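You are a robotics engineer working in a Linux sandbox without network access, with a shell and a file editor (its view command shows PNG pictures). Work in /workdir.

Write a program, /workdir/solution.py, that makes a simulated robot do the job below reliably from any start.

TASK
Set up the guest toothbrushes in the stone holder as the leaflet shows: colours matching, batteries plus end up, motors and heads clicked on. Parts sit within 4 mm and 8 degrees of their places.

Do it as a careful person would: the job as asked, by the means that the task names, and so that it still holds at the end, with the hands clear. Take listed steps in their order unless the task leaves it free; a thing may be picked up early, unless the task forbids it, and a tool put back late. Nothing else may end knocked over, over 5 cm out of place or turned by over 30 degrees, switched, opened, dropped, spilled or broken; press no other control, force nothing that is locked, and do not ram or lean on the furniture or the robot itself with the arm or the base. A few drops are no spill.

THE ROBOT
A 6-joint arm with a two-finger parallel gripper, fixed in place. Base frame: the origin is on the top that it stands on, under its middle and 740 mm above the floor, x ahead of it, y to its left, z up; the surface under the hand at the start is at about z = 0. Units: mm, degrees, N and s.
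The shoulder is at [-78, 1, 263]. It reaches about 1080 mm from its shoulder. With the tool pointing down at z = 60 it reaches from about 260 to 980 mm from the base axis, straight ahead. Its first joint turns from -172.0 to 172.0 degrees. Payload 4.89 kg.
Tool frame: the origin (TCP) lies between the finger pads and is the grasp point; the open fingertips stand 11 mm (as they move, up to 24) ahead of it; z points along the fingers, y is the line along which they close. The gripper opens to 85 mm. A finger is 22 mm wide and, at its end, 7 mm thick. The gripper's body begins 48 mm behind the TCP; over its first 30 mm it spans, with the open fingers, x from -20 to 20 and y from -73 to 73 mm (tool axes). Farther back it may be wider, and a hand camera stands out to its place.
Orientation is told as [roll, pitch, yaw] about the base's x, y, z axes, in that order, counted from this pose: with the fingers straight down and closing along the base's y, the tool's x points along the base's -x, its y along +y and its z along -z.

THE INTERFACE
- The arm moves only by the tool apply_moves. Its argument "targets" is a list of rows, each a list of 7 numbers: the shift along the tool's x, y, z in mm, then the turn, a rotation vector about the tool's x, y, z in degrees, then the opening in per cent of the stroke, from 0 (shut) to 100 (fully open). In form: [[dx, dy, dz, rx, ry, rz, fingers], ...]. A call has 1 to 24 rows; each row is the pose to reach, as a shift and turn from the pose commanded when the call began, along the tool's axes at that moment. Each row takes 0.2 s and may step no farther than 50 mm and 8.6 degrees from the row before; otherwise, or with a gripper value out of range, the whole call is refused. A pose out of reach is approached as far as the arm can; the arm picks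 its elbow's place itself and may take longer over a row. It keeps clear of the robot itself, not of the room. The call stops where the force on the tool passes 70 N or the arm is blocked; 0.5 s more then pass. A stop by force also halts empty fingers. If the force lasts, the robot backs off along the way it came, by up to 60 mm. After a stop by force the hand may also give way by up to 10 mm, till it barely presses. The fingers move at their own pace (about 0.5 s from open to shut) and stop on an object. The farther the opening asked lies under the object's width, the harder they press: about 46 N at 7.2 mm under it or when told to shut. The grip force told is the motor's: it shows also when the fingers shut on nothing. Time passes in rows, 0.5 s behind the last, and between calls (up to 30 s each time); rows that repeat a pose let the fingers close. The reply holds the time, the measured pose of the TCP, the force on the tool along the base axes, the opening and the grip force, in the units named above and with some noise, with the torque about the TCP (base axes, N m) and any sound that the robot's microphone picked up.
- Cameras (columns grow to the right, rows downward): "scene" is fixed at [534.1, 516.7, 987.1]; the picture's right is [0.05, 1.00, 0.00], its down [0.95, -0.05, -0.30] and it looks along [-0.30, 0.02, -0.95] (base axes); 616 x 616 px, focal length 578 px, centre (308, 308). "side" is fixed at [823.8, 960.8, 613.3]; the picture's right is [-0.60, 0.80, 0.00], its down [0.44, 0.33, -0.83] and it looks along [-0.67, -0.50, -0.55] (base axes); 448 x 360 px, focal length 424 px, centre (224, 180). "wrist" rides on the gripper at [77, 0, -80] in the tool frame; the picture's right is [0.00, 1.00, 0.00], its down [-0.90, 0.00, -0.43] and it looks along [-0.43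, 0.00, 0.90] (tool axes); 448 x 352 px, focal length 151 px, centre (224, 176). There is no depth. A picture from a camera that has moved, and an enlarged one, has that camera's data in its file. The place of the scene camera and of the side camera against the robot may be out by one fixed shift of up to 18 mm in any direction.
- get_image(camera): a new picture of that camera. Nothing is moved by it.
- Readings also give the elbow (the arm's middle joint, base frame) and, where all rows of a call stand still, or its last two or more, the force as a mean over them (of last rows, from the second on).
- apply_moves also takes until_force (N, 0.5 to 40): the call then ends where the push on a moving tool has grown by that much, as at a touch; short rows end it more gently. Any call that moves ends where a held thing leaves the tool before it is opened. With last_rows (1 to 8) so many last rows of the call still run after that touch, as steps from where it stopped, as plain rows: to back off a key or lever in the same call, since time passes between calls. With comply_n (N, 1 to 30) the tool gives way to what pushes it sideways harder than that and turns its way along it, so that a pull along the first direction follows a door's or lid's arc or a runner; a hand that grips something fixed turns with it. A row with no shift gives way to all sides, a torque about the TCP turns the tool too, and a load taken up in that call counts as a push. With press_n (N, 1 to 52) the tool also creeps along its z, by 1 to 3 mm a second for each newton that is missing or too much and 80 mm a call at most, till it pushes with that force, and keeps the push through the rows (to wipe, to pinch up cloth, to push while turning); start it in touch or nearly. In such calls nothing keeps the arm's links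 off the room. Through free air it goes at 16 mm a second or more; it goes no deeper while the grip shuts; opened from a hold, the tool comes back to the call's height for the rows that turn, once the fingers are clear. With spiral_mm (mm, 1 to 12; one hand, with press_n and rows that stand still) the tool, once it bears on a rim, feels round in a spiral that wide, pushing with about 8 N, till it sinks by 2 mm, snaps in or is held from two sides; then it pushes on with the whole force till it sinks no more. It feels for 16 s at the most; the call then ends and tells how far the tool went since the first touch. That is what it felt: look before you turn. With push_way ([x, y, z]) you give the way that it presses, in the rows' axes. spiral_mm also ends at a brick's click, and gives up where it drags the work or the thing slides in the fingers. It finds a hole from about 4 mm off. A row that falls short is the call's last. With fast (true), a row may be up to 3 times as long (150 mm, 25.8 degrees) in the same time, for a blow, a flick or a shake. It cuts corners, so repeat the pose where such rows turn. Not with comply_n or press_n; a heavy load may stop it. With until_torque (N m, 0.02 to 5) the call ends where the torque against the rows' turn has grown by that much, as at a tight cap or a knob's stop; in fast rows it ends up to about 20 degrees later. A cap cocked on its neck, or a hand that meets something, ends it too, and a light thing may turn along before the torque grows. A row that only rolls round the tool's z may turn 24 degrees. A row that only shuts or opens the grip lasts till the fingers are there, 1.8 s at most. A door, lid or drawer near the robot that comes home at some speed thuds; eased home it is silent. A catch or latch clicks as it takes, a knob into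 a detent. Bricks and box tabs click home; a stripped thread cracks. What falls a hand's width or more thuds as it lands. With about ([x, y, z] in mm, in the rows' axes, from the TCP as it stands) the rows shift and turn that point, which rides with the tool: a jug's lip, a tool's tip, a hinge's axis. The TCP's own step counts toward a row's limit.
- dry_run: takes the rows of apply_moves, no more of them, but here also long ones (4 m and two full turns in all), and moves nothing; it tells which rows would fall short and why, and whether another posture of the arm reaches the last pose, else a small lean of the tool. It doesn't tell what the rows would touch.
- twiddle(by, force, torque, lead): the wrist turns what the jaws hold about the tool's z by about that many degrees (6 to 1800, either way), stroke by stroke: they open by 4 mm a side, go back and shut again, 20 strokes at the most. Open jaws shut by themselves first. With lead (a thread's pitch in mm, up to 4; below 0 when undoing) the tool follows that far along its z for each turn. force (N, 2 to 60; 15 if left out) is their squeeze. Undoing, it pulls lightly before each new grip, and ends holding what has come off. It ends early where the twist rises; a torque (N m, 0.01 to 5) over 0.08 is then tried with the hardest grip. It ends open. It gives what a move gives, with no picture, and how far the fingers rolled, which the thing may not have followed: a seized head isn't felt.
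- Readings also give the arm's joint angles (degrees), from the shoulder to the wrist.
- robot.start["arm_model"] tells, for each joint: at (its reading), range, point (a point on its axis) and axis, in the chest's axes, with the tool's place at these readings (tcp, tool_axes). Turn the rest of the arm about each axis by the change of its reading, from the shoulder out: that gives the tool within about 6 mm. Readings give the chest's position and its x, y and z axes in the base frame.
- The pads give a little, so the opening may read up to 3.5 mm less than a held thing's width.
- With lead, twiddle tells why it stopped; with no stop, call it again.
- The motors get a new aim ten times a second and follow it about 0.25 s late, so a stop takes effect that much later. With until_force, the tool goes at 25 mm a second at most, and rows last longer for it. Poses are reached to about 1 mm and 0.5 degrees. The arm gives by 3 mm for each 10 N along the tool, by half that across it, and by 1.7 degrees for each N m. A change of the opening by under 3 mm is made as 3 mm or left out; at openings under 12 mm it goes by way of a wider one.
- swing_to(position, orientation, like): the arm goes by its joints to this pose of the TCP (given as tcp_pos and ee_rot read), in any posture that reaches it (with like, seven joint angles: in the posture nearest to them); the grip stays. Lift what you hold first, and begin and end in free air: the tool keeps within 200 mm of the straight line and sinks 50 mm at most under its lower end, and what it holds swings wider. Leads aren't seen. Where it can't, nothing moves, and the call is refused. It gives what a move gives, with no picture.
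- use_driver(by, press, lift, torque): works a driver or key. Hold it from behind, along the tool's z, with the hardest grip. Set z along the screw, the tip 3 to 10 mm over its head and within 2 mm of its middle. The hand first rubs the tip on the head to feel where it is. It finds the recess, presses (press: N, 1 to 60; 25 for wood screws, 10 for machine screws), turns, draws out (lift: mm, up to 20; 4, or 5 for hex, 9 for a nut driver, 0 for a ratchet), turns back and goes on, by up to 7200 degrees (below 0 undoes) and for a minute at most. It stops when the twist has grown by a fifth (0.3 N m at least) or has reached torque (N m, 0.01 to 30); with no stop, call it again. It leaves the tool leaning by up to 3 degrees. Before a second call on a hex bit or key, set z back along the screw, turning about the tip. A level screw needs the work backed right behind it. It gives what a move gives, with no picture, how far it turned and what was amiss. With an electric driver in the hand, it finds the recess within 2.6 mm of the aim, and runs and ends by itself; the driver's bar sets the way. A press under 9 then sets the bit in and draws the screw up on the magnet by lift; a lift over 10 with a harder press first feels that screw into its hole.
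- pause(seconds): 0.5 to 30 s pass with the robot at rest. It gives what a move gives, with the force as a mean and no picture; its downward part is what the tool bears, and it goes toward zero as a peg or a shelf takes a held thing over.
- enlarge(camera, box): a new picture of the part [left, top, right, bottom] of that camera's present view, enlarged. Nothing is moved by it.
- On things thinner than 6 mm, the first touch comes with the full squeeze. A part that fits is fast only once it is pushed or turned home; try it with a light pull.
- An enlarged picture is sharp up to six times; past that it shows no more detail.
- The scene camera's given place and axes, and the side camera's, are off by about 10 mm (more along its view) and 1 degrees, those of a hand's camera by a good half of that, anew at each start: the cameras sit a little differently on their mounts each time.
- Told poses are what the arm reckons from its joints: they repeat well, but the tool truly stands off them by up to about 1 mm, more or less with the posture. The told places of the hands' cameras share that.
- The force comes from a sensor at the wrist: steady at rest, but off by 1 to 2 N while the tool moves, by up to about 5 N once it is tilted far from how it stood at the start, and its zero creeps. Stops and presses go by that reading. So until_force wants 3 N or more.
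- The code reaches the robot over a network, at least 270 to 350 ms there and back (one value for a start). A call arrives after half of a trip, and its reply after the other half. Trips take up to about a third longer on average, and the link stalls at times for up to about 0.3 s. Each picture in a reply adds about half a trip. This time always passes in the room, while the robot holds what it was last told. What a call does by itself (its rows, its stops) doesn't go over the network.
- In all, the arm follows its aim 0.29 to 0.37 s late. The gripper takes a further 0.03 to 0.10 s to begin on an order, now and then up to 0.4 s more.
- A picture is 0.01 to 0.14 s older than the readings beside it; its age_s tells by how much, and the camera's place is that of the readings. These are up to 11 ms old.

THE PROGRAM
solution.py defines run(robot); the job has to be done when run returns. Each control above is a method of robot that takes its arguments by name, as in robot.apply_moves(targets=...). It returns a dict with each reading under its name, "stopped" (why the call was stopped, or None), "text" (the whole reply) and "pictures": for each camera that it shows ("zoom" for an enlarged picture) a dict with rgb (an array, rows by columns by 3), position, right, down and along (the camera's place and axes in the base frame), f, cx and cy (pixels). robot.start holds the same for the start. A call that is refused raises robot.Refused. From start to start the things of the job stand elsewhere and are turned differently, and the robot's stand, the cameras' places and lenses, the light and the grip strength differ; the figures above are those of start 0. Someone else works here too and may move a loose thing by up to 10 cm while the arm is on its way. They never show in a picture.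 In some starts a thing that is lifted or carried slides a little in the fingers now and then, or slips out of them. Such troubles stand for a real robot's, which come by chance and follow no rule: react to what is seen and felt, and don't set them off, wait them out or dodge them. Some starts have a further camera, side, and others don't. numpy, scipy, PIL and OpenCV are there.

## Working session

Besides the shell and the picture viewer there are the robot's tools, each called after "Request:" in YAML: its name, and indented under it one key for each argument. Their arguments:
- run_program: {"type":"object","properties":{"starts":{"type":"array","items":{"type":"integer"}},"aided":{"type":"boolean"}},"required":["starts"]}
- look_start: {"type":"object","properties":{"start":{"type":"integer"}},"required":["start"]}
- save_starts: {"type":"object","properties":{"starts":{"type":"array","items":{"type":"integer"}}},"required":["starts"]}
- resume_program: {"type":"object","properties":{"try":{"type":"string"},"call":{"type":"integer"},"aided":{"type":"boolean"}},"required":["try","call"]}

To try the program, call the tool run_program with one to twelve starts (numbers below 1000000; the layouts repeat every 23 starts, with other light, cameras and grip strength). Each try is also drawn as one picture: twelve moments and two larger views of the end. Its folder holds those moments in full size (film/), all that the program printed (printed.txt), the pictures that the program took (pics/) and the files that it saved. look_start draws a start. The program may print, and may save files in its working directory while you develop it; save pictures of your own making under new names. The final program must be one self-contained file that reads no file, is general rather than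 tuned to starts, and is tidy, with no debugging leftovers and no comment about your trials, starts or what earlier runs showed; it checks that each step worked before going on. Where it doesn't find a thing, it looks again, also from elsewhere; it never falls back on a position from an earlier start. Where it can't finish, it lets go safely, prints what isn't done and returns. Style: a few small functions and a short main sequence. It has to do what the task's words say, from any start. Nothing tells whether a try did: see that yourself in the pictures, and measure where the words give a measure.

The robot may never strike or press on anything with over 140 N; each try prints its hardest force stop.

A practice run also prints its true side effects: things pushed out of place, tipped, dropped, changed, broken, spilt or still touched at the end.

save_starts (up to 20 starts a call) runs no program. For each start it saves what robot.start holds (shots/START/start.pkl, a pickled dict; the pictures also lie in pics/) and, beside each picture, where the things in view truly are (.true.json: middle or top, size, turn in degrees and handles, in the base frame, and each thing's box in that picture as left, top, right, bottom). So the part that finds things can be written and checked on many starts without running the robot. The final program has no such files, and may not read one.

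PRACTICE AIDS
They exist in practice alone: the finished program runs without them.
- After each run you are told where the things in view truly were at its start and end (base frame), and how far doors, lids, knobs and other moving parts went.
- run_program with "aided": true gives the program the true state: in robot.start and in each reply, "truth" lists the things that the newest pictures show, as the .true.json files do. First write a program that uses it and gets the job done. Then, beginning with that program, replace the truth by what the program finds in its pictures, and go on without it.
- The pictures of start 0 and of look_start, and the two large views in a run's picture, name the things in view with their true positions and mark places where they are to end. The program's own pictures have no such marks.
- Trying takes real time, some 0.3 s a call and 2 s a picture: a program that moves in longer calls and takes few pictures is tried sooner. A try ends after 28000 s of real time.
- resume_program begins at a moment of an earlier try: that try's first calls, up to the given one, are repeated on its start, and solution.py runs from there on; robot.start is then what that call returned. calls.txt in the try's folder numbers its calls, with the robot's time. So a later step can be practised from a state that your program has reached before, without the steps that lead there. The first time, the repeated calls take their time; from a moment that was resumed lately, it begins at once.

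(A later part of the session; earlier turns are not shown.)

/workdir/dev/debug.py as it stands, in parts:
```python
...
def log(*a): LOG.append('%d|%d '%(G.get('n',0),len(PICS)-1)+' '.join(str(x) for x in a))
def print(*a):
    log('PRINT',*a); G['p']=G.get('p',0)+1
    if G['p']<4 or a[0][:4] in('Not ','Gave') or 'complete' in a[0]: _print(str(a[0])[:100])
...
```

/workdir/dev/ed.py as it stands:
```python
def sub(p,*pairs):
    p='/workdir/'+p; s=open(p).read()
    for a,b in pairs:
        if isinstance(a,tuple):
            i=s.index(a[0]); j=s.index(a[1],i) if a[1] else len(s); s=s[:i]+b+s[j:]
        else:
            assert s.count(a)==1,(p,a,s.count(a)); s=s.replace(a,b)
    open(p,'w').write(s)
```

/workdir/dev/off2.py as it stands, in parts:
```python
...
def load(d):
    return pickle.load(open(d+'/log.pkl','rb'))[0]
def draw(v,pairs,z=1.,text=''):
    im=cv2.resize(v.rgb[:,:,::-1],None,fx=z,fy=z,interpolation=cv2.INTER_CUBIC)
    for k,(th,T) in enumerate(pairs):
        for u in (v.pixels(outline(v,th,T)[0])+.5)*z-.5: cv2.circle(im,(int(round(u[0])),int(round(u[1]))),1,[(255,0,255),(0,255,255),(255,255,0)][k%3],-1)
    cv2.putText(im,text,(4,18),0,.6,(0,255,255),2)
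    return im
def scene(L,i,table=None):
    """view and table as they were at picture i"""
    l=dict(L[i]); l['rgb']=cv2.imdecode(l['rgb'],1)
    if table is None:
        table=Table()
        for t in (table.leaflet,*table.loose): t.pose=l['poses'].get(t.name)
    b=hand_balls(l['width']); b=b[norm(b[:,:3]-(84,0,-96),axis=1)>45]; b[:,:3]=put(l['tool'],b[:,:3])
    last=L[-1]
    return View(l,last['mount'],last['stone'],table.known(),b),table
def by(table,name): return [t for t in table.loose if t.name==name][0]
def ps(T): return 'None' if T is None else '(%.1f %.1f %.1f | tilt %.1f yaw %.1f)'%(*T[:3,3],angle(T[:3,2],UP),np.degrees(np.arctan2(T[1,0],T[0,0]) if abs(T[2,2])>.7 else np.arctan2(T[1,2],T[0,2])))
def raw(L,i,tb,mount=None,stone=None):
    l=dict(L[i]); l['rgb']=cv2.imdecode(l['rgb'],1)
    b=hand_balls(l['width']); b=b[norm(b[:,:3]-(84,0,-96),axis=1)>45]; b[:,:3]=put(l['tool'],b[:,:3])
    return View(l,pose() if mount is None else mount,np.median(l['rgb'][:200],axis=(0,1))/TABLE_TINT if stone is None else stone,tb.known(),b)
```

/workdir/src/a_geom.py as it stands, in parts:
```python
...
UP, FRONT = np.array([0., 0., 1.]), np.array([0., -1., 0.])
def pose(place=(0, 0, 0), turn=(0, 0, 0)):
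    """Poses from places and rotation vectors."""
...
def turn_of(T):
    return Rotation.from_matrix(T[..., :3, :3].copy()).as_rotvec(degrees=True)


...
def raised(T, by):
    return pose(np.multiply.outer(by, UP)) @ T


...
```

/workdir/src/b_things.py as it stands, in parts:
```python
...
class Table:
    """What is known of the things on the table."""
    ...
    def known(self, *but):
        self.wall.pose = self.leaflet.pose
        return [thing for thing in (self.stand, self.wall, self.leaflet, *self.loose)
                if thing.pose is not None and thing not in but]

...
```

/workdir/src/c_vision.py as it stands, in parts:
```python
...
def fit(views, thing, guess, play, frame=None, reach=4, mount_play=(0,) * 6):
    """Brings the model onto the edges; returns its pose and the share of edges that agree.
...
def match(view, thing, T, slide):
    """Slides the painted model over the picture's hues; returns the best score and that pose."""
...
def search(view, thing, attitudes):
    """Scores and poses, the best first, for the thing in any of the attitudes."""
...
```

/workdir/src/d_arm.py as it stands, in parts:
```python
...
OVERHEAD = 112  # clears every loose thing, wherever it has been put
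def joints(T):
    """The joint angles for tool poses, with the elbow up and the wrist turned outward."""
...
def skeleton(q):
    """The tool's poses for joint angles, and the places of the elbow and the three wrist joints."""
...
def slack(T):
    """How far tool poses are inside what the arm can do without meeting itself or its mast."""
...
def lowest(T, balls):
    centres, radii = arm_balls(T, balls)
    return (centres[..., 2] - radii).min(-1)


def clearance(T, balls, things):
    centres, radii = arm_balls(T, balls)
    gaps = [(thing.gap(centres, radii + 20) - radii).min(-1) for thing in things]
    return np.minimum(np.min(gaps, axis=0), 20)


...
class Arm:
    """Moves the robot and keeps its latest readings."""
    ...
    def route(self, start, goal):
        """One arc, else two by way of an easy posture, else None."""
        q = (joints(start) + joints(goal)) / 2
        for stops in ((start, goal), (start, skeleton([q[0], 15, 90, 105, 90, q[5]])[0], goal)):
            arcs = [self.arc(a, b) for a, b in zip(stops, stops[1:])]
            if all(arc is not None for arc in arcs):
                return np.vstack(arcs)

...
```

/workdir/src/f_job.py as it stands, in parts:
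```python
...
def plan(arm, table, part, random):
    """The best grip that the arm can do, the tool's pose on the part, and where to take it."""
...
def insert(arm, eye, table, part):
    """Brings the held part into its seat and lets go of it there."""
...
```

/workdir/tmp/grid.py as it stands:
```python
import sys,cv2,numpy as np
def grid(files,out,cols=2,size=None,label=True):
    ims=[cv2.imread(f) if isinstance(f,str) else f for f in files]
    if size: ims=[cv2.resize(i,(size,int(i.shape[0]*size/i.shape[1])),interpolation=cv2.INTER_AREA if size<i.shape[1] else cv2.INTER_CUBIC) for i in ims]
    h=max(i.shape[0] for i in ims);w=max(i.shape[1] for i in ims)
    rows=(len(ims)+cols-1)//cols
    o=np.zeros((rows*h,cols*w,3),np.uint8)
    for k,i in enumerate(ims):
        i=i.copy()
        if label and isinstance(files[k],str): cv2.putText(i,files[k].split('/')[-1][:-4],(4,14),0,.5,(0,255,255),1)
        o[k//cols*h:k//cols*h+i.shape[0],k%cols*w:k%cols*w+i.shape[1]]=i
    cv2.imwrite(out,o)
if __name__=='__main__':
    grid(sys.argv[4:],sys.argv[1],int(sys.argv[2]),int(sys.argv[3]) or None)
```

```bash
cd /workdir && cat > tmp/t1.py <<'E'
exec(open('dev/off2.py').read())
L=load('runs/017_start4')
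for i,l in enumerate(L):
    h=[x for x in l['truth'] if 'holder' in x['name']]
    print(i,l['tag'],round(l['f'],1),np.round(l['position']),[(f[0],ps(f[1]),round(f[2],2)) for f in sorted(l['fits'],key=lambda f:-f[2])[:1]],h and (h[0]['centre'],h[0]['yaw'],h[0].get('size')))
L=load('runs/017_start2')
for i,l in enumerate(L):
    h=[x for x in l['truth'] if 'holder' in x['name']]
    print(i,l['tag'],round(l['f'],1),np.round(l['position']),[(f[0],ps(f[1]),round(f[2],2)) for f in l['fits'][-1:]],l['mount'][:3,3],turn_of(l['mount']))
print(h)
E
python3 tmp/t1.py
```

```text
0 get_bearings 150.6 [271. 658. 469.] [] ([224.0, 479.0, 19.0], -92.0, [240.0, 80.0, 38.0])
1 recognise 595.5 [271. 658. 469.] [('holder', '(225.2 478.0 1.4 | tilt 4.9 yaw -91.5)', np.float64(0.42))] ([224.0, 479.0, 19.0], -92.0, [240.0, 80.0, 38.0])
2 get_bearings 150.6 [ 68. 536. 470.] [] ([224.0, 479.0, 19.0], -92.0, [240.0, 80.0, 38.0])
3 recognise 581.5 [ 68. 536. 470.] [('holder', '(219.3 477.7 1.7 | tilt 6.2 yaw -93.8)', np.float64(0.51))] ([224.0, 479.0, 19.0], -92.0, [240.0, 80.0, 38.0])
4 recognise 495.3 [ 68. 536. 470.] [('holder', '(-39.1 328.6 -0.0 | tilt 0.6 yaw 135.6)', np.float64(0.13))] ([224.0, 479.0, 19.0], -92.0, [240.0, 80.0, 38.0])
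5 get_bearings 150.6 [191. 332. 470.] [] ([224.0, 479.0, 19.0], -92.0, [240.0, 80.0, 38.0])
6 recognise 563.8 [191. 332. 470.] [('holder', '(219.9 480.5 1.1 | tilt 4.7 yaw -91.5)', np.float64(0.41))] ([224.0, 479.0, 19.0], -92.0, [240.0, 80.0, 38.0])
7 recognise 473.2 [191. 332. 470.] [('holder', '(-72.8 207.8 0.0 | tilt 1.4 yaw -173.3)', np.float64(0.15))] ([224.0, 479.0, 19.0], -92.0, [240.0, 80.0, 38.0])
8 get_bearings 150.6 [393. 454. 470.] [] ([224.0, 479.0, 19.0], -92.0, [240.0, 80.0, 38.0])
9 recognise 582.4 [393. 454. 470.] [('holder', '(226.0 480.5 1.3 | tilt 5.3 yaw -93.7)', np.float64(0.56))] ([224.0, 479.0, 19.0], -92.0, [240.0, 80.0, 38.0])
10 recognise 791.0 [393. 454. 470.] [('holder', '(-611.8 -255.5 0.2 | tilt 5.7 yaw -149.9)', np.float64(0.21))] ([224.0, 479.0, 19.0], -92.0, [240.0, 80.0, 38.0])
11 get_bearings 150.6 [366. 519. 470.] [] ([224.0, 479.0, 19.0], -92.0, [240.0, 80.0, 38.0])
12 recognise 557.4 [366. 519. 470.] [('holder', '(227.9 468.3 1.3 | tilt 5.9 yaw -91.0)', np.float64(0.54))] ([224.0, 479.0, 19.0], -92.0, [240.0, 80.0, 38.0])
13 recognise 717.5 [366. 519. 470.] [('holder', '(-524.9 -271.0 -0.0 | tilt 3.1 yaw -148.4)', np.float64(0.19))] ([224.0, 479.0, 19.0], -92.0, [240.0, 80.0, 38.0])
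14 get_bearings 150.6 [173. 381. 471.] [] ([224.0, 479.0, 19.0], -92.0, [240.0, 80.0, 38.0])
15 recognise 526.9 [173. 381. 471.] [('holder', '(222.0 478.8 1.3 | tilt 5.4 yaw -90.7)', np.float64(0.47))] ([224.0, 479.0, 19.0], -92.0, [240.0, 80.0, 38.0])
16 get_bearings 150.6 [ 36. 574. 470.] [] ([224.0, 479.0, 19.0], -92.0, [240.0, 80.0, 38.0])
17 recognise 609.1 [ 36. 574. 470.] [('holder', '(221.5 476.5 1.7 | tilt 5.4 yaw -94.1)', np.float64(0.51))] ([224.0, 479.0, 19.0], -92.0, [240.0, 80.0, 38.0])
18 recognise 702.6 [ 36. 574. 470.] [('holder', '(307.3 -221.2 -0.1 | tilt 1.2 yaw 175.6)', np.float64(0.28))] ([224.0, 479.0, 19.0], -92.0, [240.0, 80.0, 38.0])
19 get_bearings 150.6 [227. 712. 470.] [] ([224.0, 479.0, 19.0], -92.0, [240.0, 80.0, 38.0])
20 recognise 630.9 [227. 712. 470.] [('holder', '(228.5 476.5 1.1 | tilt 4.0 yaw -91.8)', np.float64(0.4))] ([224.0, 479.0, 19.0], -92.0, [240.0, 80.0, 38.0])
21 get_bearings 150.6 [238. 606. 470.] [] ([224.0, 479.0, 19.0], -92.0, [240.0, 80.0, 38.0])
22 recognise 552.0 [238. 606. 470.] [('holder', '(227.3 480.0 1.4 | tilt 5.5 yaw -91.9)', np.float64(0.42))] ([224.0, 479.0, 19.0], -92.0, [240.0, 80.0, 38.0])
23 get_bearings 150.6 [ 37. 479. 471.] [] ([224.0, 479.0, 19.0], -92.0, [240.0, 80.0, 38.0])
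24 recognise 595.5 [ 37. 479. 471.] [('holder', '(221.3 490.6 1.5 | tilt 5.5 yaw -90.5)', np.float64(0.52))] ([224.0, 479.0, 19.0], -92.0, [240.0, 80.0, 38.0])
25 get_bearings 150.6 [365. 407. 470.] [] ([224.0, 479.0, 19.0], -92.0, [240.0, 80.0, 38.0])
26 recognise 571.6 [365. 407. 470.] [('holder', '(227.4 482.4 1.3 | tilt 5.4 yaw -93.2)', np.float64(0.56))] ([224.0, 479.0, 19.0], -92.0, [240.0, 80.0, 38.0])
0 get_bearings 150.6 [311. 663. 466.] [] [0. 0. 0.] [0. 0. 0.]
1 recognise 623.5 [311. 663. 466.] [('holder', '(346.7 416.9 -0.7 | tilt 4.3 yaw 38.4)', np.float64(0.48))] [0. 0. 0.] [0. 0. 0.]
2 get_bearings 582.4 [311. 663. 466.] [('holder', '(348.8 409.5 0.0 | tilt 0.0 yaw 35.5)', np.float64(0.82))] [0. 0. 0.] [0. 0. 0.]
3 get_bearings 150.6 [103. 552. 466.] [] [ -1.18   4.11 -12.31] [0.03 0.25 0.14]
4 get_bearings 697.3 [103. 552. 466.] [('holder', '(346.0 408.5 0.0 | tilt 0.0 yaw 35.4)', np.float64(0.51))] [ -1.18   4.11 -12.31] [0.03 0.25 0.14]
5 get_bearings 150.6 [213. 346. 467.] [] [ -3.06   6.23 -11.8 ] [0.1  0.19 0.17]
6 get_bearings 492.3 [213. 346. 467.] [('holder', '(345.5 406.2 0.0 | tilt 0.0 yaw 35.4)', np.float64(0.46))] [ -3.06   6.23 -11.8 ] [0.1  0.19 0.17]
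7 get_bearings 150.6 [421. 456. 466.] [] [ -3.66   7.81 -10.4 ] [0.05 0.28 0.22]
8 get_bearings 500.0 [421. 456. 466.] [('holder', '(345.4 406.1 0.0 | tilt 0.0 yaw 35.3)', np.float64(0.38))] [ -3.66   7.81 -10.4 ] [0.05 0.28 0.22]
9 get_bearings 514.9 [326. 282. 192.] [] [ -4.08   8.02 -10.38] [0.07 0.32 0.26]
10 get_bearings 296.1 [349. 513. 237.] [] [ -4.08   8.02 -10.38] [0.07 0.32 0.26]
11 get_bearings 475.0 [163. 366. 224.] [] [ -4.08   8.02 -10.38] [0.07 0.32 0.26]
12 get_bearings 401.5 [513. 426. 210.] [('holder', '(345.7 406.9 0.0 | tilt 0.0 yaw 35.7)', np.float64(0.24))] [ -4.08   8.02 -10.38] [0.07 0.32 0.26]
13 get_bearings 150.6 [394. 521. 466.] [] [-5.39  2.14 -8.95] [-0.56  0.52  0.05]
14 recognise 477.4 [394. 521. 466.] [('holder', '(348.5 430.1 -1.7 | tilt 0.5 yaw 35.8)', np.float64(0.92))] [-5.39  2.14 -8.95] [-0.56  0.52  0.05]
15 get_bearings 443.7 [394. 521. 466.] [('holder', '(348.6 429.7 0.0 | tilt 0.0 yaw 35.7)', np.float64(0.92))] [-5.39  2.14 -8.95] [-0.56  0.52  0.05]
16 get_bearings 150.6 [197. 394. 466.] [] [ -5.46   3.33 -11.37] [-0.53  0.5   0.04]
17 get_bearings 471.7 [197. 394. 466.] [('holder', '(350.0 429.7 0.0 | tilt 0.0 yaw 35.6)', np.float64(0.51))] [ -5.46   3.33 -11.37] [-0.53  0.5   0.04]
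18 get_bearings 150.6 [ 70. 591. 467.] [] [ -6.62   2.59 -11.41] [-0.43  0.59  0.15]
19 get_bearings 697.3 [ 70. 591. 467.] [('holder', '(351.2 428.5 0.0 | tilt 0.0 yaw 35.6)', np.float64(0.38))] [ -6.62   2.59 -11.41] [-0.43  0.59  0.15]
20 get_bearings 150.6 [267. 718. 466.] [] [ -6.18   4.16 -11.04] [-0.05  0.64  0.17]
21 get_bearings 642.4 [267. 718. 466.] [('holder', '(350.9 428.3 0.0 | tilt 0.0 yaw 35.6)', np.float64(0.31))] [ -6.18   4.16 -11.04] [-0.05  0.64  0.17]
22 get_bearings 445.3 [330. 478. 195.] [] [ -7.99   3.4  -10.52] [-0.11  0.86  0.35]
23 get_bearings 288.0 [511. 334. 204.] [] [ -7.99   3.4  -10.52] [-0.11  0.86  0.35]
24 get_bearings 392.6 [253. 308. 182.] [] [ -7.99   3.4  -10.52] [-0.11  0.86  0.35]
25 get_bearings 318.2 [412. 586. 235.] [('holder', '(351.2 429.0 0.0 | tilt 0.0 yaw 35.6)', np.float64(0.28))] [ -7.99   3.4  -10.52] [-0.11  0.86  0.35]
26 get_bearings 150.6 [392. 407. 467.] [] [ -7.19   2.18 -12.01] [-0.33  0.68  0.23]
27 recognise 495.3 [392. 407. 467.] [('holder', '(352.1 429.1 -0.9 | tilt 0.4 yaw 35.5)', np.float64(0.91))] [ -7.19   2.18 -12.01] [-0.33  0.68  0.23]
28 get_bearings 486.2 [392. 407. 467.] [('holder', '(353.9 430.1 0.0 | tilt 0.0 yaw 35.5)', np.float64(0.93))] [ -7.19   2.18 -12.01] [-0.33  0.68  0.23]
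29 get_bearings 150.6 [278. 611. 468.] [] [ -6.82   2.96 -12.84] [-0.12  0.48  0.13]
30 get_bearings 557.9 [278. 611. 468.] [('holder', '(353.1 429.5 0.0 | tilt 0.0 yaw 35.5)', np.float64(0.54))] [ -6.82   2.96 -12.84] [-0.12  0.48  0.13]
31 get_bearings 413.8 [265. 482. 183.] [] [ -6.26   3.7  -12.54] [-0.1   0.52  0.12]
32 get_bearings 284.9 [296. 512. 199.] [] [ -6.26   3.7  -12.54] [-0.1   0.52  0.12]
33 get_bearings 403.9 [313. 487. 195.] [] [ -6.26   3.7  -12.54] [-0.1   0.52  0.12]
34 get_bearings 276.0 [470. 340. 195.] [('holder', '(353.0 428.9 0.0 | tilt 0.0 yaw 34.9)', np.float64(0.35))] [ -6.26   3.7  -12.54] [-0.1   0.52  0.12]
[{'name': 'stone holder', 'centre': [359.0, 417.0, 19.0], 'size': [240.0, 80.0, 38.0], 'yaw': 35.0, 'tilt': 0, 'foot_top_z': [0.0, 38.0]}]
```

```bash
cd /workdir && cat > tmp/t1.py <<'E'
exec(open('dev/off2.py').read())
for run,idx in (('4',[1,3,6,9,12,15,17,20]),('2',[2,4,6,8,9,10,11,12])):
    L=load('runs/017_start'+run); tb=Table(); h=[x for x in L[0]['truth'] if 'holder' in x['name']][0]
    T0=pose((*h['centre'][:2],0),UP*h['yaw'])
    ims=[]
    for i in idx:
        best=[]
        for z in (-20,-10,0,10,20):
            v=raw(L,i,tb,pose((0,0,z)))
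            s,T=match(v,tb.holder,T0,30)
            T,q=fit([v],tb.holder,T,(10,10,10,0,0,10),reach=8)
            best.append((q,z,T,v))
        q,z,T,v=max(best,key=lambda b:b[0])
        print(run,i,[round(b[0],2) for b in best],z,ps(T),(T-T0)[:3,3]@v.pose[:3,:3],norm(v.place-T0[:3,3]))
        ims.append(draw(v,[(tb.holder,T)],1,str(i)))
    grid(ims,'tmp/a%s.png'%run,4,None)
E
python3 tmp/t1.py
```

```text
4 1 [np.float64(0.92), np.float64(0.92), np.float64(0.92), np.float64(0.93), np.float64(0.92)] 10 (227.3 483.6 10.0 | tilt 0.0 yaw -92.1) [  2.05  -0.39 -11.33] 494.1584997533952
4 3 [np.float64(0.89), np.float64(0.89), np.float64(0.89), np.float64(0.89), np.float64(0.89)] 20 (223.5 482.2 0.3 | tilt 0.0 yaw -92.2) [ 3.01 -1.04 -0.85] 478.77721357485166
4 6 [np.float64(0.85), np.float64(0.85), np.float64(0.85), np.float64(0.85), np.float64(0.85)] -20 (216.5 462.3 37.7 | tilt 0.0 yaw -92.1) [  3.51   0.03 -41.76] 513.7616705738628
4 9 [np.float64(0.87), np.float64(0.87), np.float64(0.87), np.float64(0.87), np.float64(0.87)] -20 (239.9 472.1 37.5 | tilt 0.0 yaw -92.2) [  2.81   0.66 -41.22] 520.2645445290675
4 12 [np.float64(0.9), np.float64(0.9), np.float64(0.89), np.float64(0.9), np.float64(0.89)] 10 (228.5 475.9 10.9 | tilt 0.0 yaw -92.2) [  2.34   0.26 -11.99] 483.0007361851973
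4 15 [np.float64(0.89), np.float64(0.89), np.float64(0.89), np.float64(0.89), np.float64(0.89)] 20 (220.5 479.0 1.5 | tilt 0.0 yaw -92.2) [ 3.43  0.17 -1.59] 464.138922210019
4 17 [np.float64(0.86), np.float64(0.86), np.float64(0.86), np.float64(0.86), np.float64(0.86)] -20 (207.1 485.4 36.2 | tilt 0.0 yaw -92.3) [  3.22  -0.58 -40.29] 535.1005297472367
4 20 [np.float64(0.91), np.float64(0.91), np.float64(0.91), np.float64(0.91), np.float64(0.91)] -10 (228.9 492.5 28.2 | tilt 0.0 yaw -92.1) [  2.72  -0.66 -31.54] 534.7125957861784
2 2 [np.float64(0.83), np.float64(0.83), np.float64(0.83), np.float64(0.83), np.float64(0.82)] -10 (348.5 412.3 -4.1 | tilt 0.0 yaw 35.6) [-8.66  5.03  6.94] 539.2106803446214
2 4 [np.float64(0.76), np.float64(0.76), np.float64(0.76), np.float64(0.76), np.float64(0.76)] -20 (359.7 406.3 5.4 | tilt 0.0 yaw 35.7) [-9.95  5.83 -3.22] 568.358393693974
2 6 [np.float64(0.85), np.float64(0.84), np.float64(0.85), np.float64(0.39), np.float64(0.85)] 0 (371.5 424.1 -11.5 | tilt 0.0 yaw 35.4) [-9.82  4.48 14.94] 494.47837162003356
2 8 [np.float64(0.91), np.float64(0.91), np.float64(0.92), np.float64(0.91), np.float64(0.92)] 20 (342.9 430.5 -31.5 | tilt 0.0 yaw 35.5) [-8.39  3.88 36.72] 453.50376331775243
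2 9 [np.float64(0.87), np.float64(0.87), np.float64(0.87), np.float64(0.87), np.float64(0.2)] -10 (363.7 425.5 -3.9 | tilt 0.0 yaw 35.6) [-7.05  4.06  6.55] 246.27935791706912
2 10 [np.float64(0.91), np.float64(0.91), np.float64(0.4), np.float64(0.41), np.float64(0.24)] -20 (358.6 425.7 1.8 | tilt 0.0 yaw 35.4) [-7.45  4.09 -2.77] 274.04626978686633
2 11 [np.float64(0.78), np.float64(0.78), np.float64(0.78), np.float64(0.77), np.float64(0.18)] -20 (365.1 421.0 6.6 | tilt 0.0 yaw 35.4) [-7.93  4.33 -4.03] 319.458197737651
2 12 [np.float64(0.89), np.float64(0.89), np.float64(0.89), np.float64(0.89), np.float64(0.19)] -20 (365.0 422.3 1.0 | tilt 0.0 yaw 35.5) [-7.05  3.4  -1.73] 279.06195444461304
```

```bash
cd /workdir && ls shots | head -50 | tr '\n' ' '; ls shots/16/pics; cat tmp/grid.py; python3 - <<'E'
import sys,cv2,glob
sys.path.insert(0,'tmp')
from grid import grid
ims=[]
for s in (16,7,11,9):
    for c in ('scene','side'):
        f=glob.glob(f'shots/{s}/pics/*{c}.png')
        if f: im=cv2.imread(f[0]); cv2.putText(im,str(s),(5,20),0,.7,(0,255,255),2); ims.append(im)
grid(ims,'tmp/a.png',4,400)
E
```

```text
0 1 10 11 12 13 14 15 16 17 18 19 2 21 22 23 24 25 26 27 28 3 30 31 32 33 34 35 36 37 38 39 4 5 7 8 9 000_scene.json
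000_scene.png
000_scene.true.json
000_side.json
000_side.png
000_side.true.json
000_wrist.json
000_wrist.png
000_wrist.true.json
import sys,cv2,numpy as np
def grid(files,out,cols=2,size=None,label=True):
    ims=[cv2.imread(f) if isinstance(f,str) else f for f in files]
    if size: ims=[cv2.resize(i,(size,int(i.shape[0]*size/i.shape[1])),interpolation=cv2.INTER_AREA if size<i.shape[1] else cv2.INTER_CUBIC) for i in ims]
    h=max(i.shape[0] for i in ims);w=max(i.shape[1] for i in ims)
    rows=(len(ims)+cols-1)//cols
    o=np.zeros((rows*h,cols*w,3),np.uint8)
    for k,i in enumerate(ims):
        i=i.copy()
        if label and isinstance(files[k],str): cv2.putText(i,files[k].split('/')[-1][:-4],(4,14),0,.5,(0,255,255),1)
        o[k//cols*h:k//cols*h+i.shape[0],k%cols*w:k%cols*w+i.shape[1]]=i
    cv2.imwrite(out,o)
if __name__=='__main__':
    grid(sys.argv[4:],sys.argv[1],int(sys.argv[2]),int(sys.argv[3]) or None)
```

View /workdir/tmp/a.png

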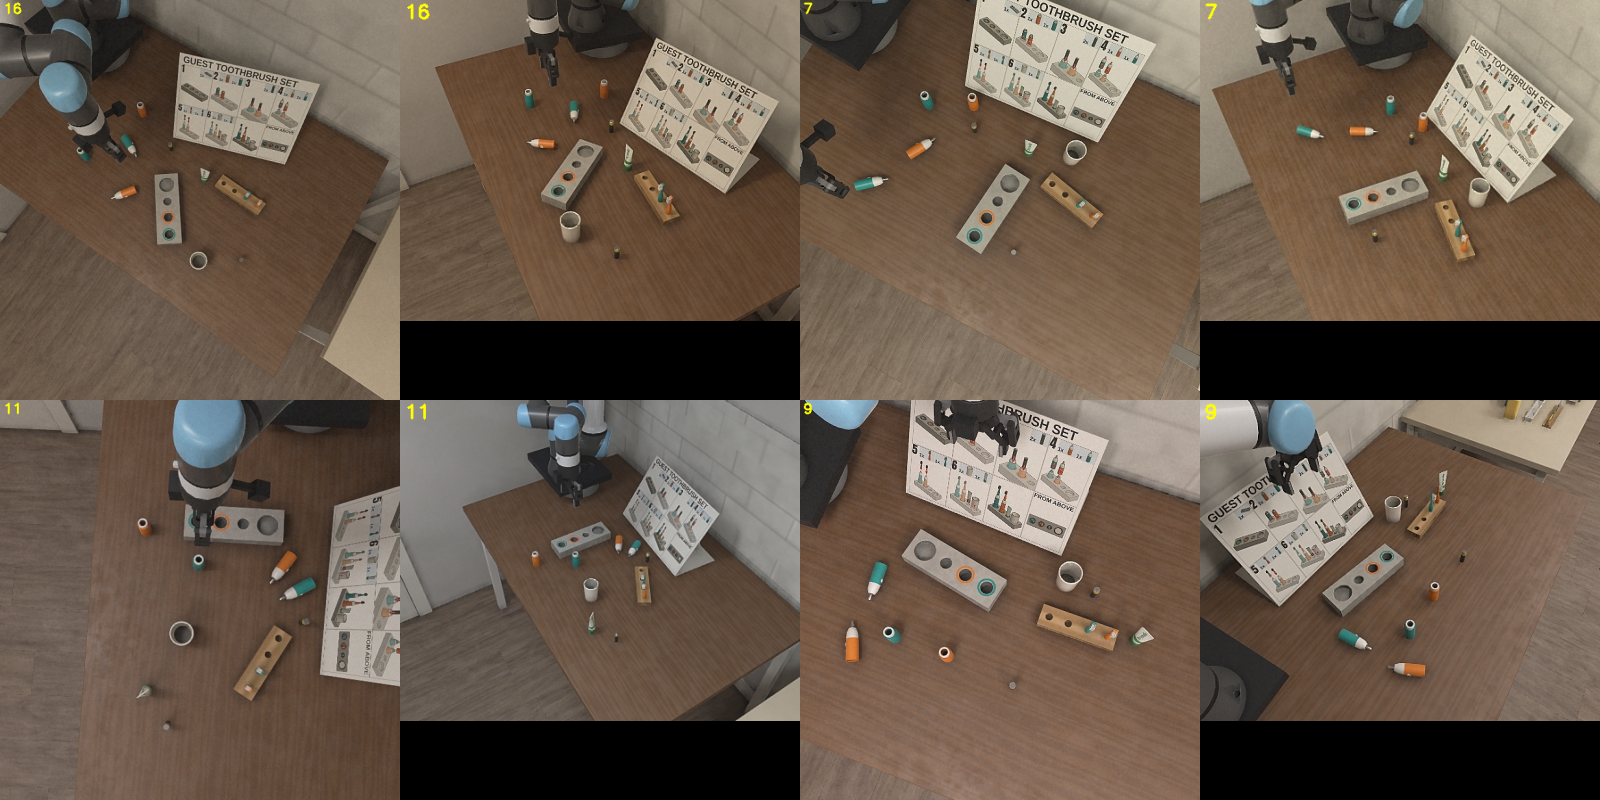

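```bash
cd /workdir && grep -n -A14 "PLAN toothpaste" runs/017_start22/log.txt | head -50 | cut -c1-200; grep bearings runs/017_start22/log.txt; grep -B3 -A3 "no room" runs/017_start14/log.txt | cut -c1-200; grep -B2 "slipped" runs/01[67]*/log.txt | cut -c1-220
```

```text
132:528|148 PLAN toothpaste h 73 lean 10 room 20.0 9.8 goal (187.6 366.8 22.0 | tilt 0.0 yaw 68.4)
133-531|149  track toothpaste (26.4 748.0 0.0 | tilt 0.0 yaw 89.6) q0.81 err [ 0.4 -0.  -0.4] yaw -90.0 tilt 0
134-533|150  track toothpaste (26.2 748.0 0.0 | tilt 0.0 yaw 89.6) q0.81 err [ 0.2  0.  -0.4] yaw -90.0 tilt 0
135-541|150  took 10.4 27.2 [12.2 -0.  85.3] [-10.1   0.  -56.4]
136-541|150 PRINT The toothpaste: there is no clear way.
137-546|152  held shift 15.2 [26.8  1.5 81.2] [-21.6  -0.6 -53.1] 10.4 [92, 77, 24] 52 err [-0.5 -1.7  2.1] yaw -90.0 tilt 13
138-548|153  held shift 0.3 [26.8  1.8 81.2] [-21.8  -0.7 -53. ] 10.4 [77, 24, 51] 52 err [-1.1 -1.6  2. ] yaw -89.0 tilt 1
139-550|153  stop stopped in row 5: touch pos None [221.2, 655.0, 87.1] [-0.3, -0.4, 0.7] 10.4
140-550|153  let go (220.0 661.2 1.8 | tilt 0.3 yaw 90.2) [-0.3, -0.4, 0.7]
141-559|155 inspect toothpaste True (221.3 662.8 0.0 | tilt 0.0 yaw 90.5) q0.81 err [ 0.3 -0.2 -0.4] yaw -89.0 tilt 0
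142:561|156 PLAN toothpaste h 73 lean 10 room 20.0 9.8 goal (187.6 366.8 22.0 | tilt 0.0 yaw 68.4)
143-564|157  track toothpaste (221.6 663.1 0.0 | tilt 0.0 yaw 90.6) q0.79 err [ 0.6  0.1 -0.4] yaw -89.0 tilt 0
144-566|158  track toothpaste (221.2 662.9 0.0 | tilt 0.0 yaw 90.7) q0.80 err [ 0.2 -0.1 -0.4] yaw -89.0 tilt 0
145-574|158  took 10.8 20.5 [13.2  0.  85. ] [-10.   -0.  -56.4]
146-574|158 PRINT The toothpaste: there is no clear way.
147-579|160  held shift 0.8 [12.7  0.6 85.1] [ -9.8  -0.2 -56.4] 10.8 [52, 80, 54] 54 err [-0.1 -0.   0.3] yaw -90.0 tilt 0
148-581|160  stop stopped in row 6: touch pos None [220.6, 657.8, 86.2] [0.0, 0.4, 1.6] 10.8
149-581|160  let go (220.5 660.2 0.2 | tilt 0.2 yaw 89.9) [0.0, 0.4, 1.6]
150-590|162 inspect toothpaste True (220.9 659.4 0.0 | tilt 0.0 yaw 90.1) q0.93 err [-0.1 -0.6 -0.4] yaw -90.0 tilt 0
151:592|163 PLAN toothpaste h 73 lean 10 room 20.0 9.8 goal (187.6 366.8 22.0 | tilt 0.0 yaw 68.4)
152-596|164  track toothpaste (221.0 659.6 0.0 | tilt 0.0 yaw 89.8) q0.79 err [-0.  -0.4 -0.4] yaw -90.0 tilt 0
153-598|165  track toothpaste (221.3 659.8 0.0 | tilt 0.0 yaw 89.6) q0.80 err [ 0.3 -0.2 -0.4] yaw -90.0 tilt 0
154-604|165  took 10.8 21.3 [11.6 -0.1 85.5] [ -9.8   0.1 -56.5]
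155-604|165 PRINT The toothpaste: there is no clear way.
156-609|167  held shift 0.6 [11.7  0.5 85.5] [ -9.8  -0.1 -56.5] 10.8 [54, 92, 54] 54 err [-0.9  0.5 -0.5] yaw -90.0 tilt 0
157-611|167  stop stopped in row 6: touch pos None [220.7, 656.6, 86.1] [-0.3, 0.5, 1.9] 10.8
158-611|167  let go (220.7 659.9 -0.1 | tilt 0.3 yaw 90.1) [-0.3, 0.5, 1.9]
159-620|169 inspect toothpaste True (221.8 659.4 0.0 | tilt 0.0 yaw 89.1) q0.89 err [-0.2  0.4 -0.4] yaw -90.0 tilt 0
160:622|170 PLAN toothpaste h 73 lean 10 room 20.0 9.8 goal (187.6 366.8 22.0 | tilt 0.0 yaw 68.4)
161-625|171  track toothpaste (221.6 659.5 0.0 | tilt 0.0 yaw 89.3) q0.80 err [-0.4  0.5 -0.4] yaw -90.0 tilt 0
162-627|172  track toothpaste (221.6 659.6 -0.0 | tilt 0.0 yaw 89.4) q0.79 err [-0.4  0.6 -0.4] yaw -90.0 tilt 0
163-631|172  took 10.8 21.1 [12.2 -0.3 85.2] [-10.    0.2 -56.4]
164-631|172 PRINT The toothpaste: there is no clear way.
165-636|174  held shift 0.8 [12.5  0.5 85.1] [-10.1  -0.1 -56.4] 10.8 [54, 88, 54] 54 err [-0.4  0.6 -0.2] yaw -90.0 tilt 0
166-638|174  stop stopped in row 5: touch pos None [220.7, 656.8, 86.2] [-0.2, 0.3, 1.3] 10.8
167-638|174  let go (220.5 659.5 0.2 | tilt 0.2 yaw 90.1) [-0.2, 0.3, 1.3]
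168-647|176 inspect toothpaste True (221.6 659.4 0.0 | tilt 0.0 yaw 90.5) q0.83 err [ 0.6  0.4 -0.4] yaw -90.0 tilt 0
169:649|177 PLAN toothpaste h 73 lean 10 room 20.0 9.8 goal (187.6 366.8 22.0 | tilt 0.0 yaw 68.4)
170-652|178  track toothpaste (221.8 659.8 0.0 | tilt 0.0 yaw 89.7) q0.79 err [ 0.8  0.8 -0.4] yaw -90.0 tilt 0
171-654|179  track toothpaste (221.6 659.4 0.0 | tilt 0.0 yaw 89.5) q0.79 err [ 0.6  0.4 -0.4] yaw -90.0 tilt 0
172-658|179  took 10.8 21.6 [12.6 -0.3 85.2] [ -9.8   0.2 -56.5]
173-658|179 PRINT The toothpaste: there is no clear way.
174-663|181  held shift 1.9 [12.   0.7 86.7] [ -9.3  -0.  -56.5] 10.4 [54, 82, 53] 54 err [-0.6  0.6  0.7] yaw -90.0 tilt 0
175-665|181  stop stopped in row 5: touch pos None [220.2, 657.2, 87.4] [-0.3, 1.1, 1.7] 10.4
176-665|181  let go (219.7 659.6 -0.1 | tilt 0.1 yaw 90.3) [-0.3, 1.1, 1.7]
177-674|183 inspect toothpaste True (220.9 658.9 0.0 | tilt 0.0 yaw 89.9) q0.94 err [-0.1 -0.1 -0.4] yaw -90.0 tilt 0
178:676|184 PLAN toothpaste h 73 lean 10 room 20.0 9.8 goal (187.6 366.8 22.0 | tilt 0.0 yaw 68.4)
179-680|185  track toothpaste (221.0 659.2 -0.0 | tilt 0.0 yaw 89.7) q0.80 err [ 0.   0.2 -0.4] yaw -90.0 tilt 0
180-682|186  track toothpaste (220.9 659.2 -0.0 | tilt 0.0 yaw 89.6) q0.79 err [-0.1  0.2 -0.4] yaw -90.0 tilt 0
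181-690|186  took 10.4 25.1 [12.9 -0.4 85.4] [-10.1   0.3 -56.4]
32|12 bearings (195.9 387.1 -0.0 | tilt 0.0 yaw -111.7) (-10.4 520.7 0.0 | tilt 0.0 yaw 90.2) [ 6.1 -1.5 -1.3] [0.4 0.4 0.3] [157. 144. 129.] q0.90
217|78  let go (112.6 509.8 42.2 | tilt 0.3 yaw -4.8) [-0.2, -0.7, -0.8]
225|80 inspect battery for the orange handle True (112.5 511.9 38.1 | tilt 3.4 yaw -5.3) q0.72 err [-0.3  1.5 -0.4] yaw -71.0 tilt 0
232|82 inspect teal motor True (215.0 119.5 14.1 | tilt 91.0 yaw -87.1) q0.85 err [-0.2  0.6 -0.7] yaw -87.0 tilt 91
232|82 PRINT The teal motor: there is no room to grip it.
239|84 inspect teal motor True (214.8 119.6 14.3 | tilt 91.1 yaw -87.0) q0.85 err [-0.3  0.6 -0.6] yaw -87.0 tilt 91
239|84 PRINT The teal motor: there is no room to grip it.
247|86 inspect teal motor True (215.2 119.1 14.5 | tilt 90.8 yaw -87.1) q0.83 err [ 0.1  0.2 -0.1] yaw -87.0 tilt 91
247|86 PRINT The teal motor: there is no room to grip it.
255|88 inspect teal motor True (214.8 119.1 15.3 | tilt 91.1 yaw -87.0) q0.82 err [-0.3  0.2  0.4] yaw -87.0 tilt 91
256|88 PLAN teal motor h 20 lean 130 room 2.6 20.0 goal (220.0 640.0 14.1 | tilt 90.0 yaw -75.0)
260|89  track teal motor (214.6 120.2 15.3 | tilt 91.1 yaw -87.0) q0.87 err [-0.5  1.3  0.4] yaw -87.0 tilt 91
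runs/016_start11/log.txt-218|69  took 27.5 40.4 [15.1 -0.1 31.4] [-44.    0.3 -36.7]
runs/016_start11/log.txt-219|69  stop stopped in row 4: the held thing left the tool; the commanded pose is now the measured one None [10.9, 515.8, 150.1] [-0.1, 0.6, 0.1] 18.4
runs/016_start11/log.txt:219|69 PRINT The teal motor: it slipped out of the fingers.
--
runs/016_start8/log.txt-281|107  took 27.5 37.4 [13.4 -0.1 38.6] [-37.1   0.3 -43.7]
runs/016_start8/log.txt-282|107  stop stopped in row 4: the held thing left the tool; the commanded pose is now the measured one None [171.5, 281.3, 136.0] [-1.6, 0.8, -0.1] 17.5
runs/016_start8/log.txt:282|107 PRINT The teal motor: it slipped out of the fingers.
--
runs/017_start0/log.txt-440|129  took 28.0 38.0 [-15.5   0.1  32.2] [ 43.9  -0.1 -36.8]
runs/017_start0/log.txt-441|129  stop stopped in row 5: the held thing left the tool; the commanded pose is now the measured one None [107.8, 486.2, 208.0] [-0.7, -1.2, 2.2] 18.5
runs/017_start0/log.txt:441|129 PRINT The orange motor: it slipped out of the fingers.
--
runs/017_start0/log.txt-725|189  took 52.9 17.9 [ 0.4  0.4 71.4] [ -0.   -0.4 -57.3]
runs/017_start0/log.txt-726|189  stop stopped in row 3: the held thing left the tool; the commanded pose is now the measured one thud [365.1, 504.6, 183.0] [-0.2, -0.9, 0.5] 49.6
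runs/017_start0/log.txt:726|189 PRINT The cup: it slipped out of the fingers.
--
runs/017_start12/log.txt-353|126  took 27.6 43.6 [-17.   -0.1  29. ] [ 49.6   0.3 -28.6]
runs/017_start12/log.txt-355|126  stop stopped in row 14: the held thing left the tool; the commanded pose is now the measured on thud [488.9, -290.5, 192.5] [-0.5, 0.7, 0.2] 17.5
runs/017_start12/log.txt:355|126 PRINT The teal motor: it slipped out of the fingers.
--
runs/017_start15/log.txt-358|95  took 27.6 41.3 [-14.6   0.1  30.3] [ 43.7  -0.2 -37.1]
runs/017_start15/log.txt-360|95  stop stopped in row 13: the held thing left the tool; the commanded pose is now the measured on thud, thud [298.0, 320.2, 171.4] [-1.2, 0.2, -1.0] 17.9
runs/017_start15/log.txt:360|95 PRINT The orange motor: it slipped out of the fingers.
--
runs/017_start15/log.txt-391|101  took 27.6 41.3 [-17.4  -0.1  29. ] [ 49.7   0.2 -28.5]
runs/017_start15/log.txt-392|101  stop stopped in row 4: the held thing left the tool; the commanded pose is now the measured one None [403.7, 283.2, 173.1] [-0.8, -0.3, -0.8] 17.9
runs/017_start15/log.txt:392|101 PRINT The orange motor: it slipped out of the fingers.
--
runs/017_start18/log.txt-208|82  took 13.9 34.6 [-0.5  0.1 58.6] [  0.4  -0.1 -57.3]
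runs/017_start18/log.txt-210|82  stop stopped in row 8: the held thing left the tool; the commanded pose is now the measured one thud [446.8, 544.1, 175.7] [0.5, -0.1, 0.3] 3.1
runs/017_start18/log.txt:210|82 PRINT The battery for the orange handle: it slipped out of the fingers.
--
runs/017_start18/log.txt-428|140  took 27.5 31.5 [-17.2   0.   26.4] [ 49.9  -0.  -28.2]
runs/017_start18/log.txt-429|140  stop stopped in row 4: the held thing left the tool; the commanded pose is now the measured one thud [159.0, 396.8, 181.8] [0.1, -1.7, 1.3] 18.0
runs/017_start18/log.txt:429|140 PRINT The orange motor: it slipped out of the fingers.
--
runs/017_start8/log.txt-295|116  took 14.0 37.7 [ 8.2  0.2 57.9] [-10.1  -0.2 -56.4]
runs/017_start8/log.txt-296|116  stop stopped in row 3: the held thing left the tool; the commanded pose is now the measured one None [374.6, 855.4, 169.7] [-0.6, 0.5, -0.5] 3.2
runs/017_start8/log.txt:296|116 PRINT The battery for the teal handle: it slipped out of the fingers.
```

```bash
cd /workdir && cat >> dev/off2.py <<'E'
class FakeRobot:
    def dry_run(s,**k): return {}
def fake_arm(tb,T,opening=85):
    a=Arm.__new__(Arm); a.robot=FakeRobot(); a.table=tb; a.opening=a.width=opening; a.held=None; a.pose=T; return a
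E
cat > tmp/t1.py <<'E'
exec(open('dev/off2.py').read())
L=load('runs/017_start22'); v,tb=scene(L,158); p=by(tb,'toothpaste'); a=fake_arm(tb,L[156]['tool'],22)
g,ip,goal=plan(a,tb,p,np.random.default_rng(0))
a.pose=p.pose@ip; a.held=p; a.in_hand=inv(ip); a.width=10.8
G=raised(goal,41)@ip
print(joints(a.pose),joints(G))
line, balls = skeleton(np.linspace(joints(a.pose), joints(G), 40))[0], a.balls()
lifts = np.maximum(OVERHEAD - lowest(line, balls), 0) + np.arange(0, 300, 20)[:, None]
clear = clearance(raised(line, lifts), balls, tb.known(p)) > 12
needed = np.where(clear, lifts, 1000).min(0)
print(needed); print(slack(raised(line,needed)))
for t in tb.known(p): print(t.name, clearance(raised(line,lifts),balls,[t]).max(0).min())
L=load('runs/017_start14'); v,tb=scene(L,82); p=by(tb,'teal motor'); a=fake_arm(tb,L[82]['tool'],25)
def cr(f,s):
    r=[a.route(a.pose,f) is not None,a.route(f,s) is not None]; print(r,joints(f),slack(f),slack(raised(f,160)),joints(s)); return all(r)
a.can_reach=cr; print(joints(a.pose))
plan(a,tb,p,np.random.default_rng(0))
E
python3 tmp/t1.py 2>&1 | head -50
```

```text
Traceback (most recent call last):
  File "/workdir/tmp/t1.py", line 3, in <module>
    g,ip,goal=plan(a,tb,p,np.random.default_rng(0))
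              ~~~~^^^^^^^^^^^^^^^^^^^^^^^^^^^^^^^^^
  File "<string>", line 57, in plan
  File "<string>", line 35, in destinations
  File "<string>", line 174, in free_spot
cv2.error: OpenCV(4.12.0) /io/opencv/modules/imgproc/src/convhull.cpp:143: error: (-215:Assertion failed) total >= 0 && (depth == CV_32F || depth == CV_32S) in function 'convexHull'
```

```bash
cd /workdir && python3 - <<'E'
exec(open('dev/ed.py').read())
sub('dev/off2.py',("t.pose=l['poses'].get(t.name)\n","t.pose=l['poses'].get(t.name)\n        table.ground=[T[:2,3] for m in L[:i+1:3] for n,T in m['poses'].items() if n in [t.name for t in table.loose]]\n"))
E
python3 tmp/t1.py 2>&1 | head -50
```

```text
[ 63.23  37.98  99.48 146.36  85.41 -27.06] [ 48.21  -1.76 145.6  153.24  86.57 -19.87]
[112.   108.14 104.38 100.73  97.18  93.75  90.43  87.21  84.11  81.13  78.26  75.51  72.87  70.35  67.95  65.68  63.52  61.49  59.57  57.79  76.13 154.59 173.18 171.9  170.74 169.71 168.81 168.05
 167.4  166.89 166.51 166.27 166.15 166.16 166.3  166.58 146.99  67.53  48.2   49.  ]
[42.2  41.54 40.87 40.19 39.51 38.81 38.11 37.41 36.69 35.91 35.07 34.23 33.37 32.51 31.64 30.76 29.87 28.97 28.06 27.13 24.22 16.88 14.61 13.51 12.38 11.25 10.09  8.93  7.74  6.54  5.33  4.09  2.84
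  1.57  0.28 -1.03 -1.15  4.99  6.32  4.97]
robot's foot 20.0
space behind the leaflet 20.0
leaflet 20.0
holder 20.0
peg block 20.0
teal handle 20.0
orange handle 20.0
battery for the teal handle 20.0
battery for the orange handle 20.0
teal motor 20.0
orange motor 20.0
teal head 20.0
orange head 20.0
cup 20.0
[  49.85   -1.32  136.73   98.43  120.74 -139.53]
Traceback (most recent call last):
  File "/workdir/tmp/t1.py", line 17, in <module>
    plan(a,tb,p,np.random.default_rng(0))
    ~~~~^^^^^^^^^^^^^^^^^^^^^^^^^^^^^^^^^
  File "<string>", line 71, in plan
Trouble: there is no room to grip it
```

```bash
cd /workdir && cat > tmp/yawerr.py <<'E'
import re,glob,sys,numpy as np
D={}
for f in [f for p in sys.argv[1:] for f in glob.glob(f'runs/{p}*/log.txt')]:
    for l in open(f):
        m=re.search(r'inspect (.*) True \((\S+) (\S+) (\S+) \| tilt (\S+) yaw (\S+)\) q(\S+) err \[(.*)\] yaw (\S+) tilt (\S+)',l)
        if not m: continue
        n='battery' if m[1][0]=='b' else m[1].split()[-1]; z=float(m[4]); seat={'handle':8,'battery':38,'motor':66,'head':140,'toothpaste':22,'cup':22}.get(n,-9)
        per=180 if n=='toothpaste' else 360
        D.setdefault((n,abs(z-seat)<4),[]).append([*map(float,m[8].split()),(float(m[6])-float(m[9])+per/2)%per-per/2,float(m[5])-float(m[10]),float(m[7])])
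np.set_printoptions(precision=2,suppress=True)
for k in sorted(D):
    a=np.array(D[k]); print(k,len(a),'rms',np.sqrt((a[:,:5]**2).mean(0)),'max',abs(a[:,:5]).max(0),'q',a[:,5].min(),np.median(a[:,5]))
E
python3 tmp/yawerr.py 016 017; grep -h cpu runs/017*/log.txt
```

```text
('battery', False) 46 rms [ 0.92  0.92  0.93 97.01  0.78] max [  2.    2.4   3.8 161.7   2.8] q 0.55 0.84
('battery', True) 36 rms [  0.84   0.8    0.7  101.1    2.54] max [  2.1   2.1   3.2 161.3   6.2] q 0.57 0.73
('cup', False) 27 rms [ 0.51  0.43  0.5  70.09  0.  ] max [  1.6   0.8   0.5 179.9   0. ] q 0.77 0.83
('cup', True) 16 rms [ 0.53  0.57  0.35 91.01  0.2 ] max [  1.1   1.    0.6 178.7   0.4] q 0.73 0.94
('handle', False) 34 rms [ 0.5   0.41  1.08 90.91  1.53] max [  1.1   1.1   5.9 175.4   8.9] q 0.44 0.85
('handle', True) 33 rms [ 0.55  0.4   0.68 92.81  0.88] max [  1.1   0.8   2.9 176.9   4.2] q 0.6 0.84
('head', False) 29 rms [0.5  0.54 1.08 0.87 0.16] max [1.2 1.1 1.8 2.  0.3] q 0.8 0.87
('head', True) 29 rms [0.48 0.39 0.93 0.99 0.32] max [0.9 0.9 1.3 3.3 0.7] q 0.68 0.87
('motor', False) 105 rms [ 0.69  0.47  0.29 48.68  0.17] max [  1.7   1.2   0.9 179.6   0.7] q 0.71 0.84
('motor', True) 31 rms [0.58 0.54 0.32 4.36 0.45] max [ 1.4  1.1  0.7 22.2  1.2] q 0.66 0.72
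('toothpaste', False) 39 rms [0.49 0.38 0.4  0.63 0.  ] max [0.9 0.7 0.4 1.7 0. ] q 0.81 0.9
('toothpaste', True) 14 rms [0.61 0.45 0.35 0.92 0.18] max [1.2 0.9 0.7 2.  0.3] q 0.76 0.845
780|201 cpu 91 wall 1006
995|268 cpu 97 wall 1268
668|180 cpu 71 wall 819
704|163 cpu 73 wall 877
19|8 cpu 17 wall 102
645|167 cpu 63 wall 821
711|202 cpu 75 wall 873
90|34 cpu 51 wall 242
921|239 cpu 88 wall 1086
52|26 cpu 135 wall 358
580|147 cpu 67 wall 779
826|232 cpu 96 wall 1001
```

```bash
cd /workdir && grep -H "inspect .* motor True .* 6[5-8]\.. |" runs/01[67]*/log.txt | sed 's/runs.//;s/.log.txt//' | awk '{print $1,$3,$13,$14,$(NF-2)}' | column -c 200;  grep -H "inspect.*True.*q0\.[45]" runs/01[67]*/log.txt | cut -c1-200
```

```text
runs/016_start13/log.txt:168|58 inspect battery for the teal handle True (406.8 -175.7 42.4 | tilt 2.8 yaw -4.0) q0.57 err [ 2.  -2.4  3.8] yaw 27.0 tilt 0
runs/016_start8/log.txt:194|88 inspect battery for the teal handle True (335.3 330.1 41.7 | tilt 2.5 yaw -108.6) q0.57 err [-1.1  1.   3.2] yaw 48.0 tilt 0
runs/017_start17/log.txt:228|79 inspect battery for the orange handle True (145.7 560.6 42.3 | tilt 2.6 yaw 10.1) q0.55 err [-0.5 -1.5  3.8] yaw 92.0 tilt 0
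runs/017_start8/log.txt:192|97 inspect teal handle True (333.3 328.2 14.7 | tilt 8.9 yaw 11.1) q0.44 err [-0.   0.4  5.9] yaw -35.0 tilt 0bash: column: command not found
```

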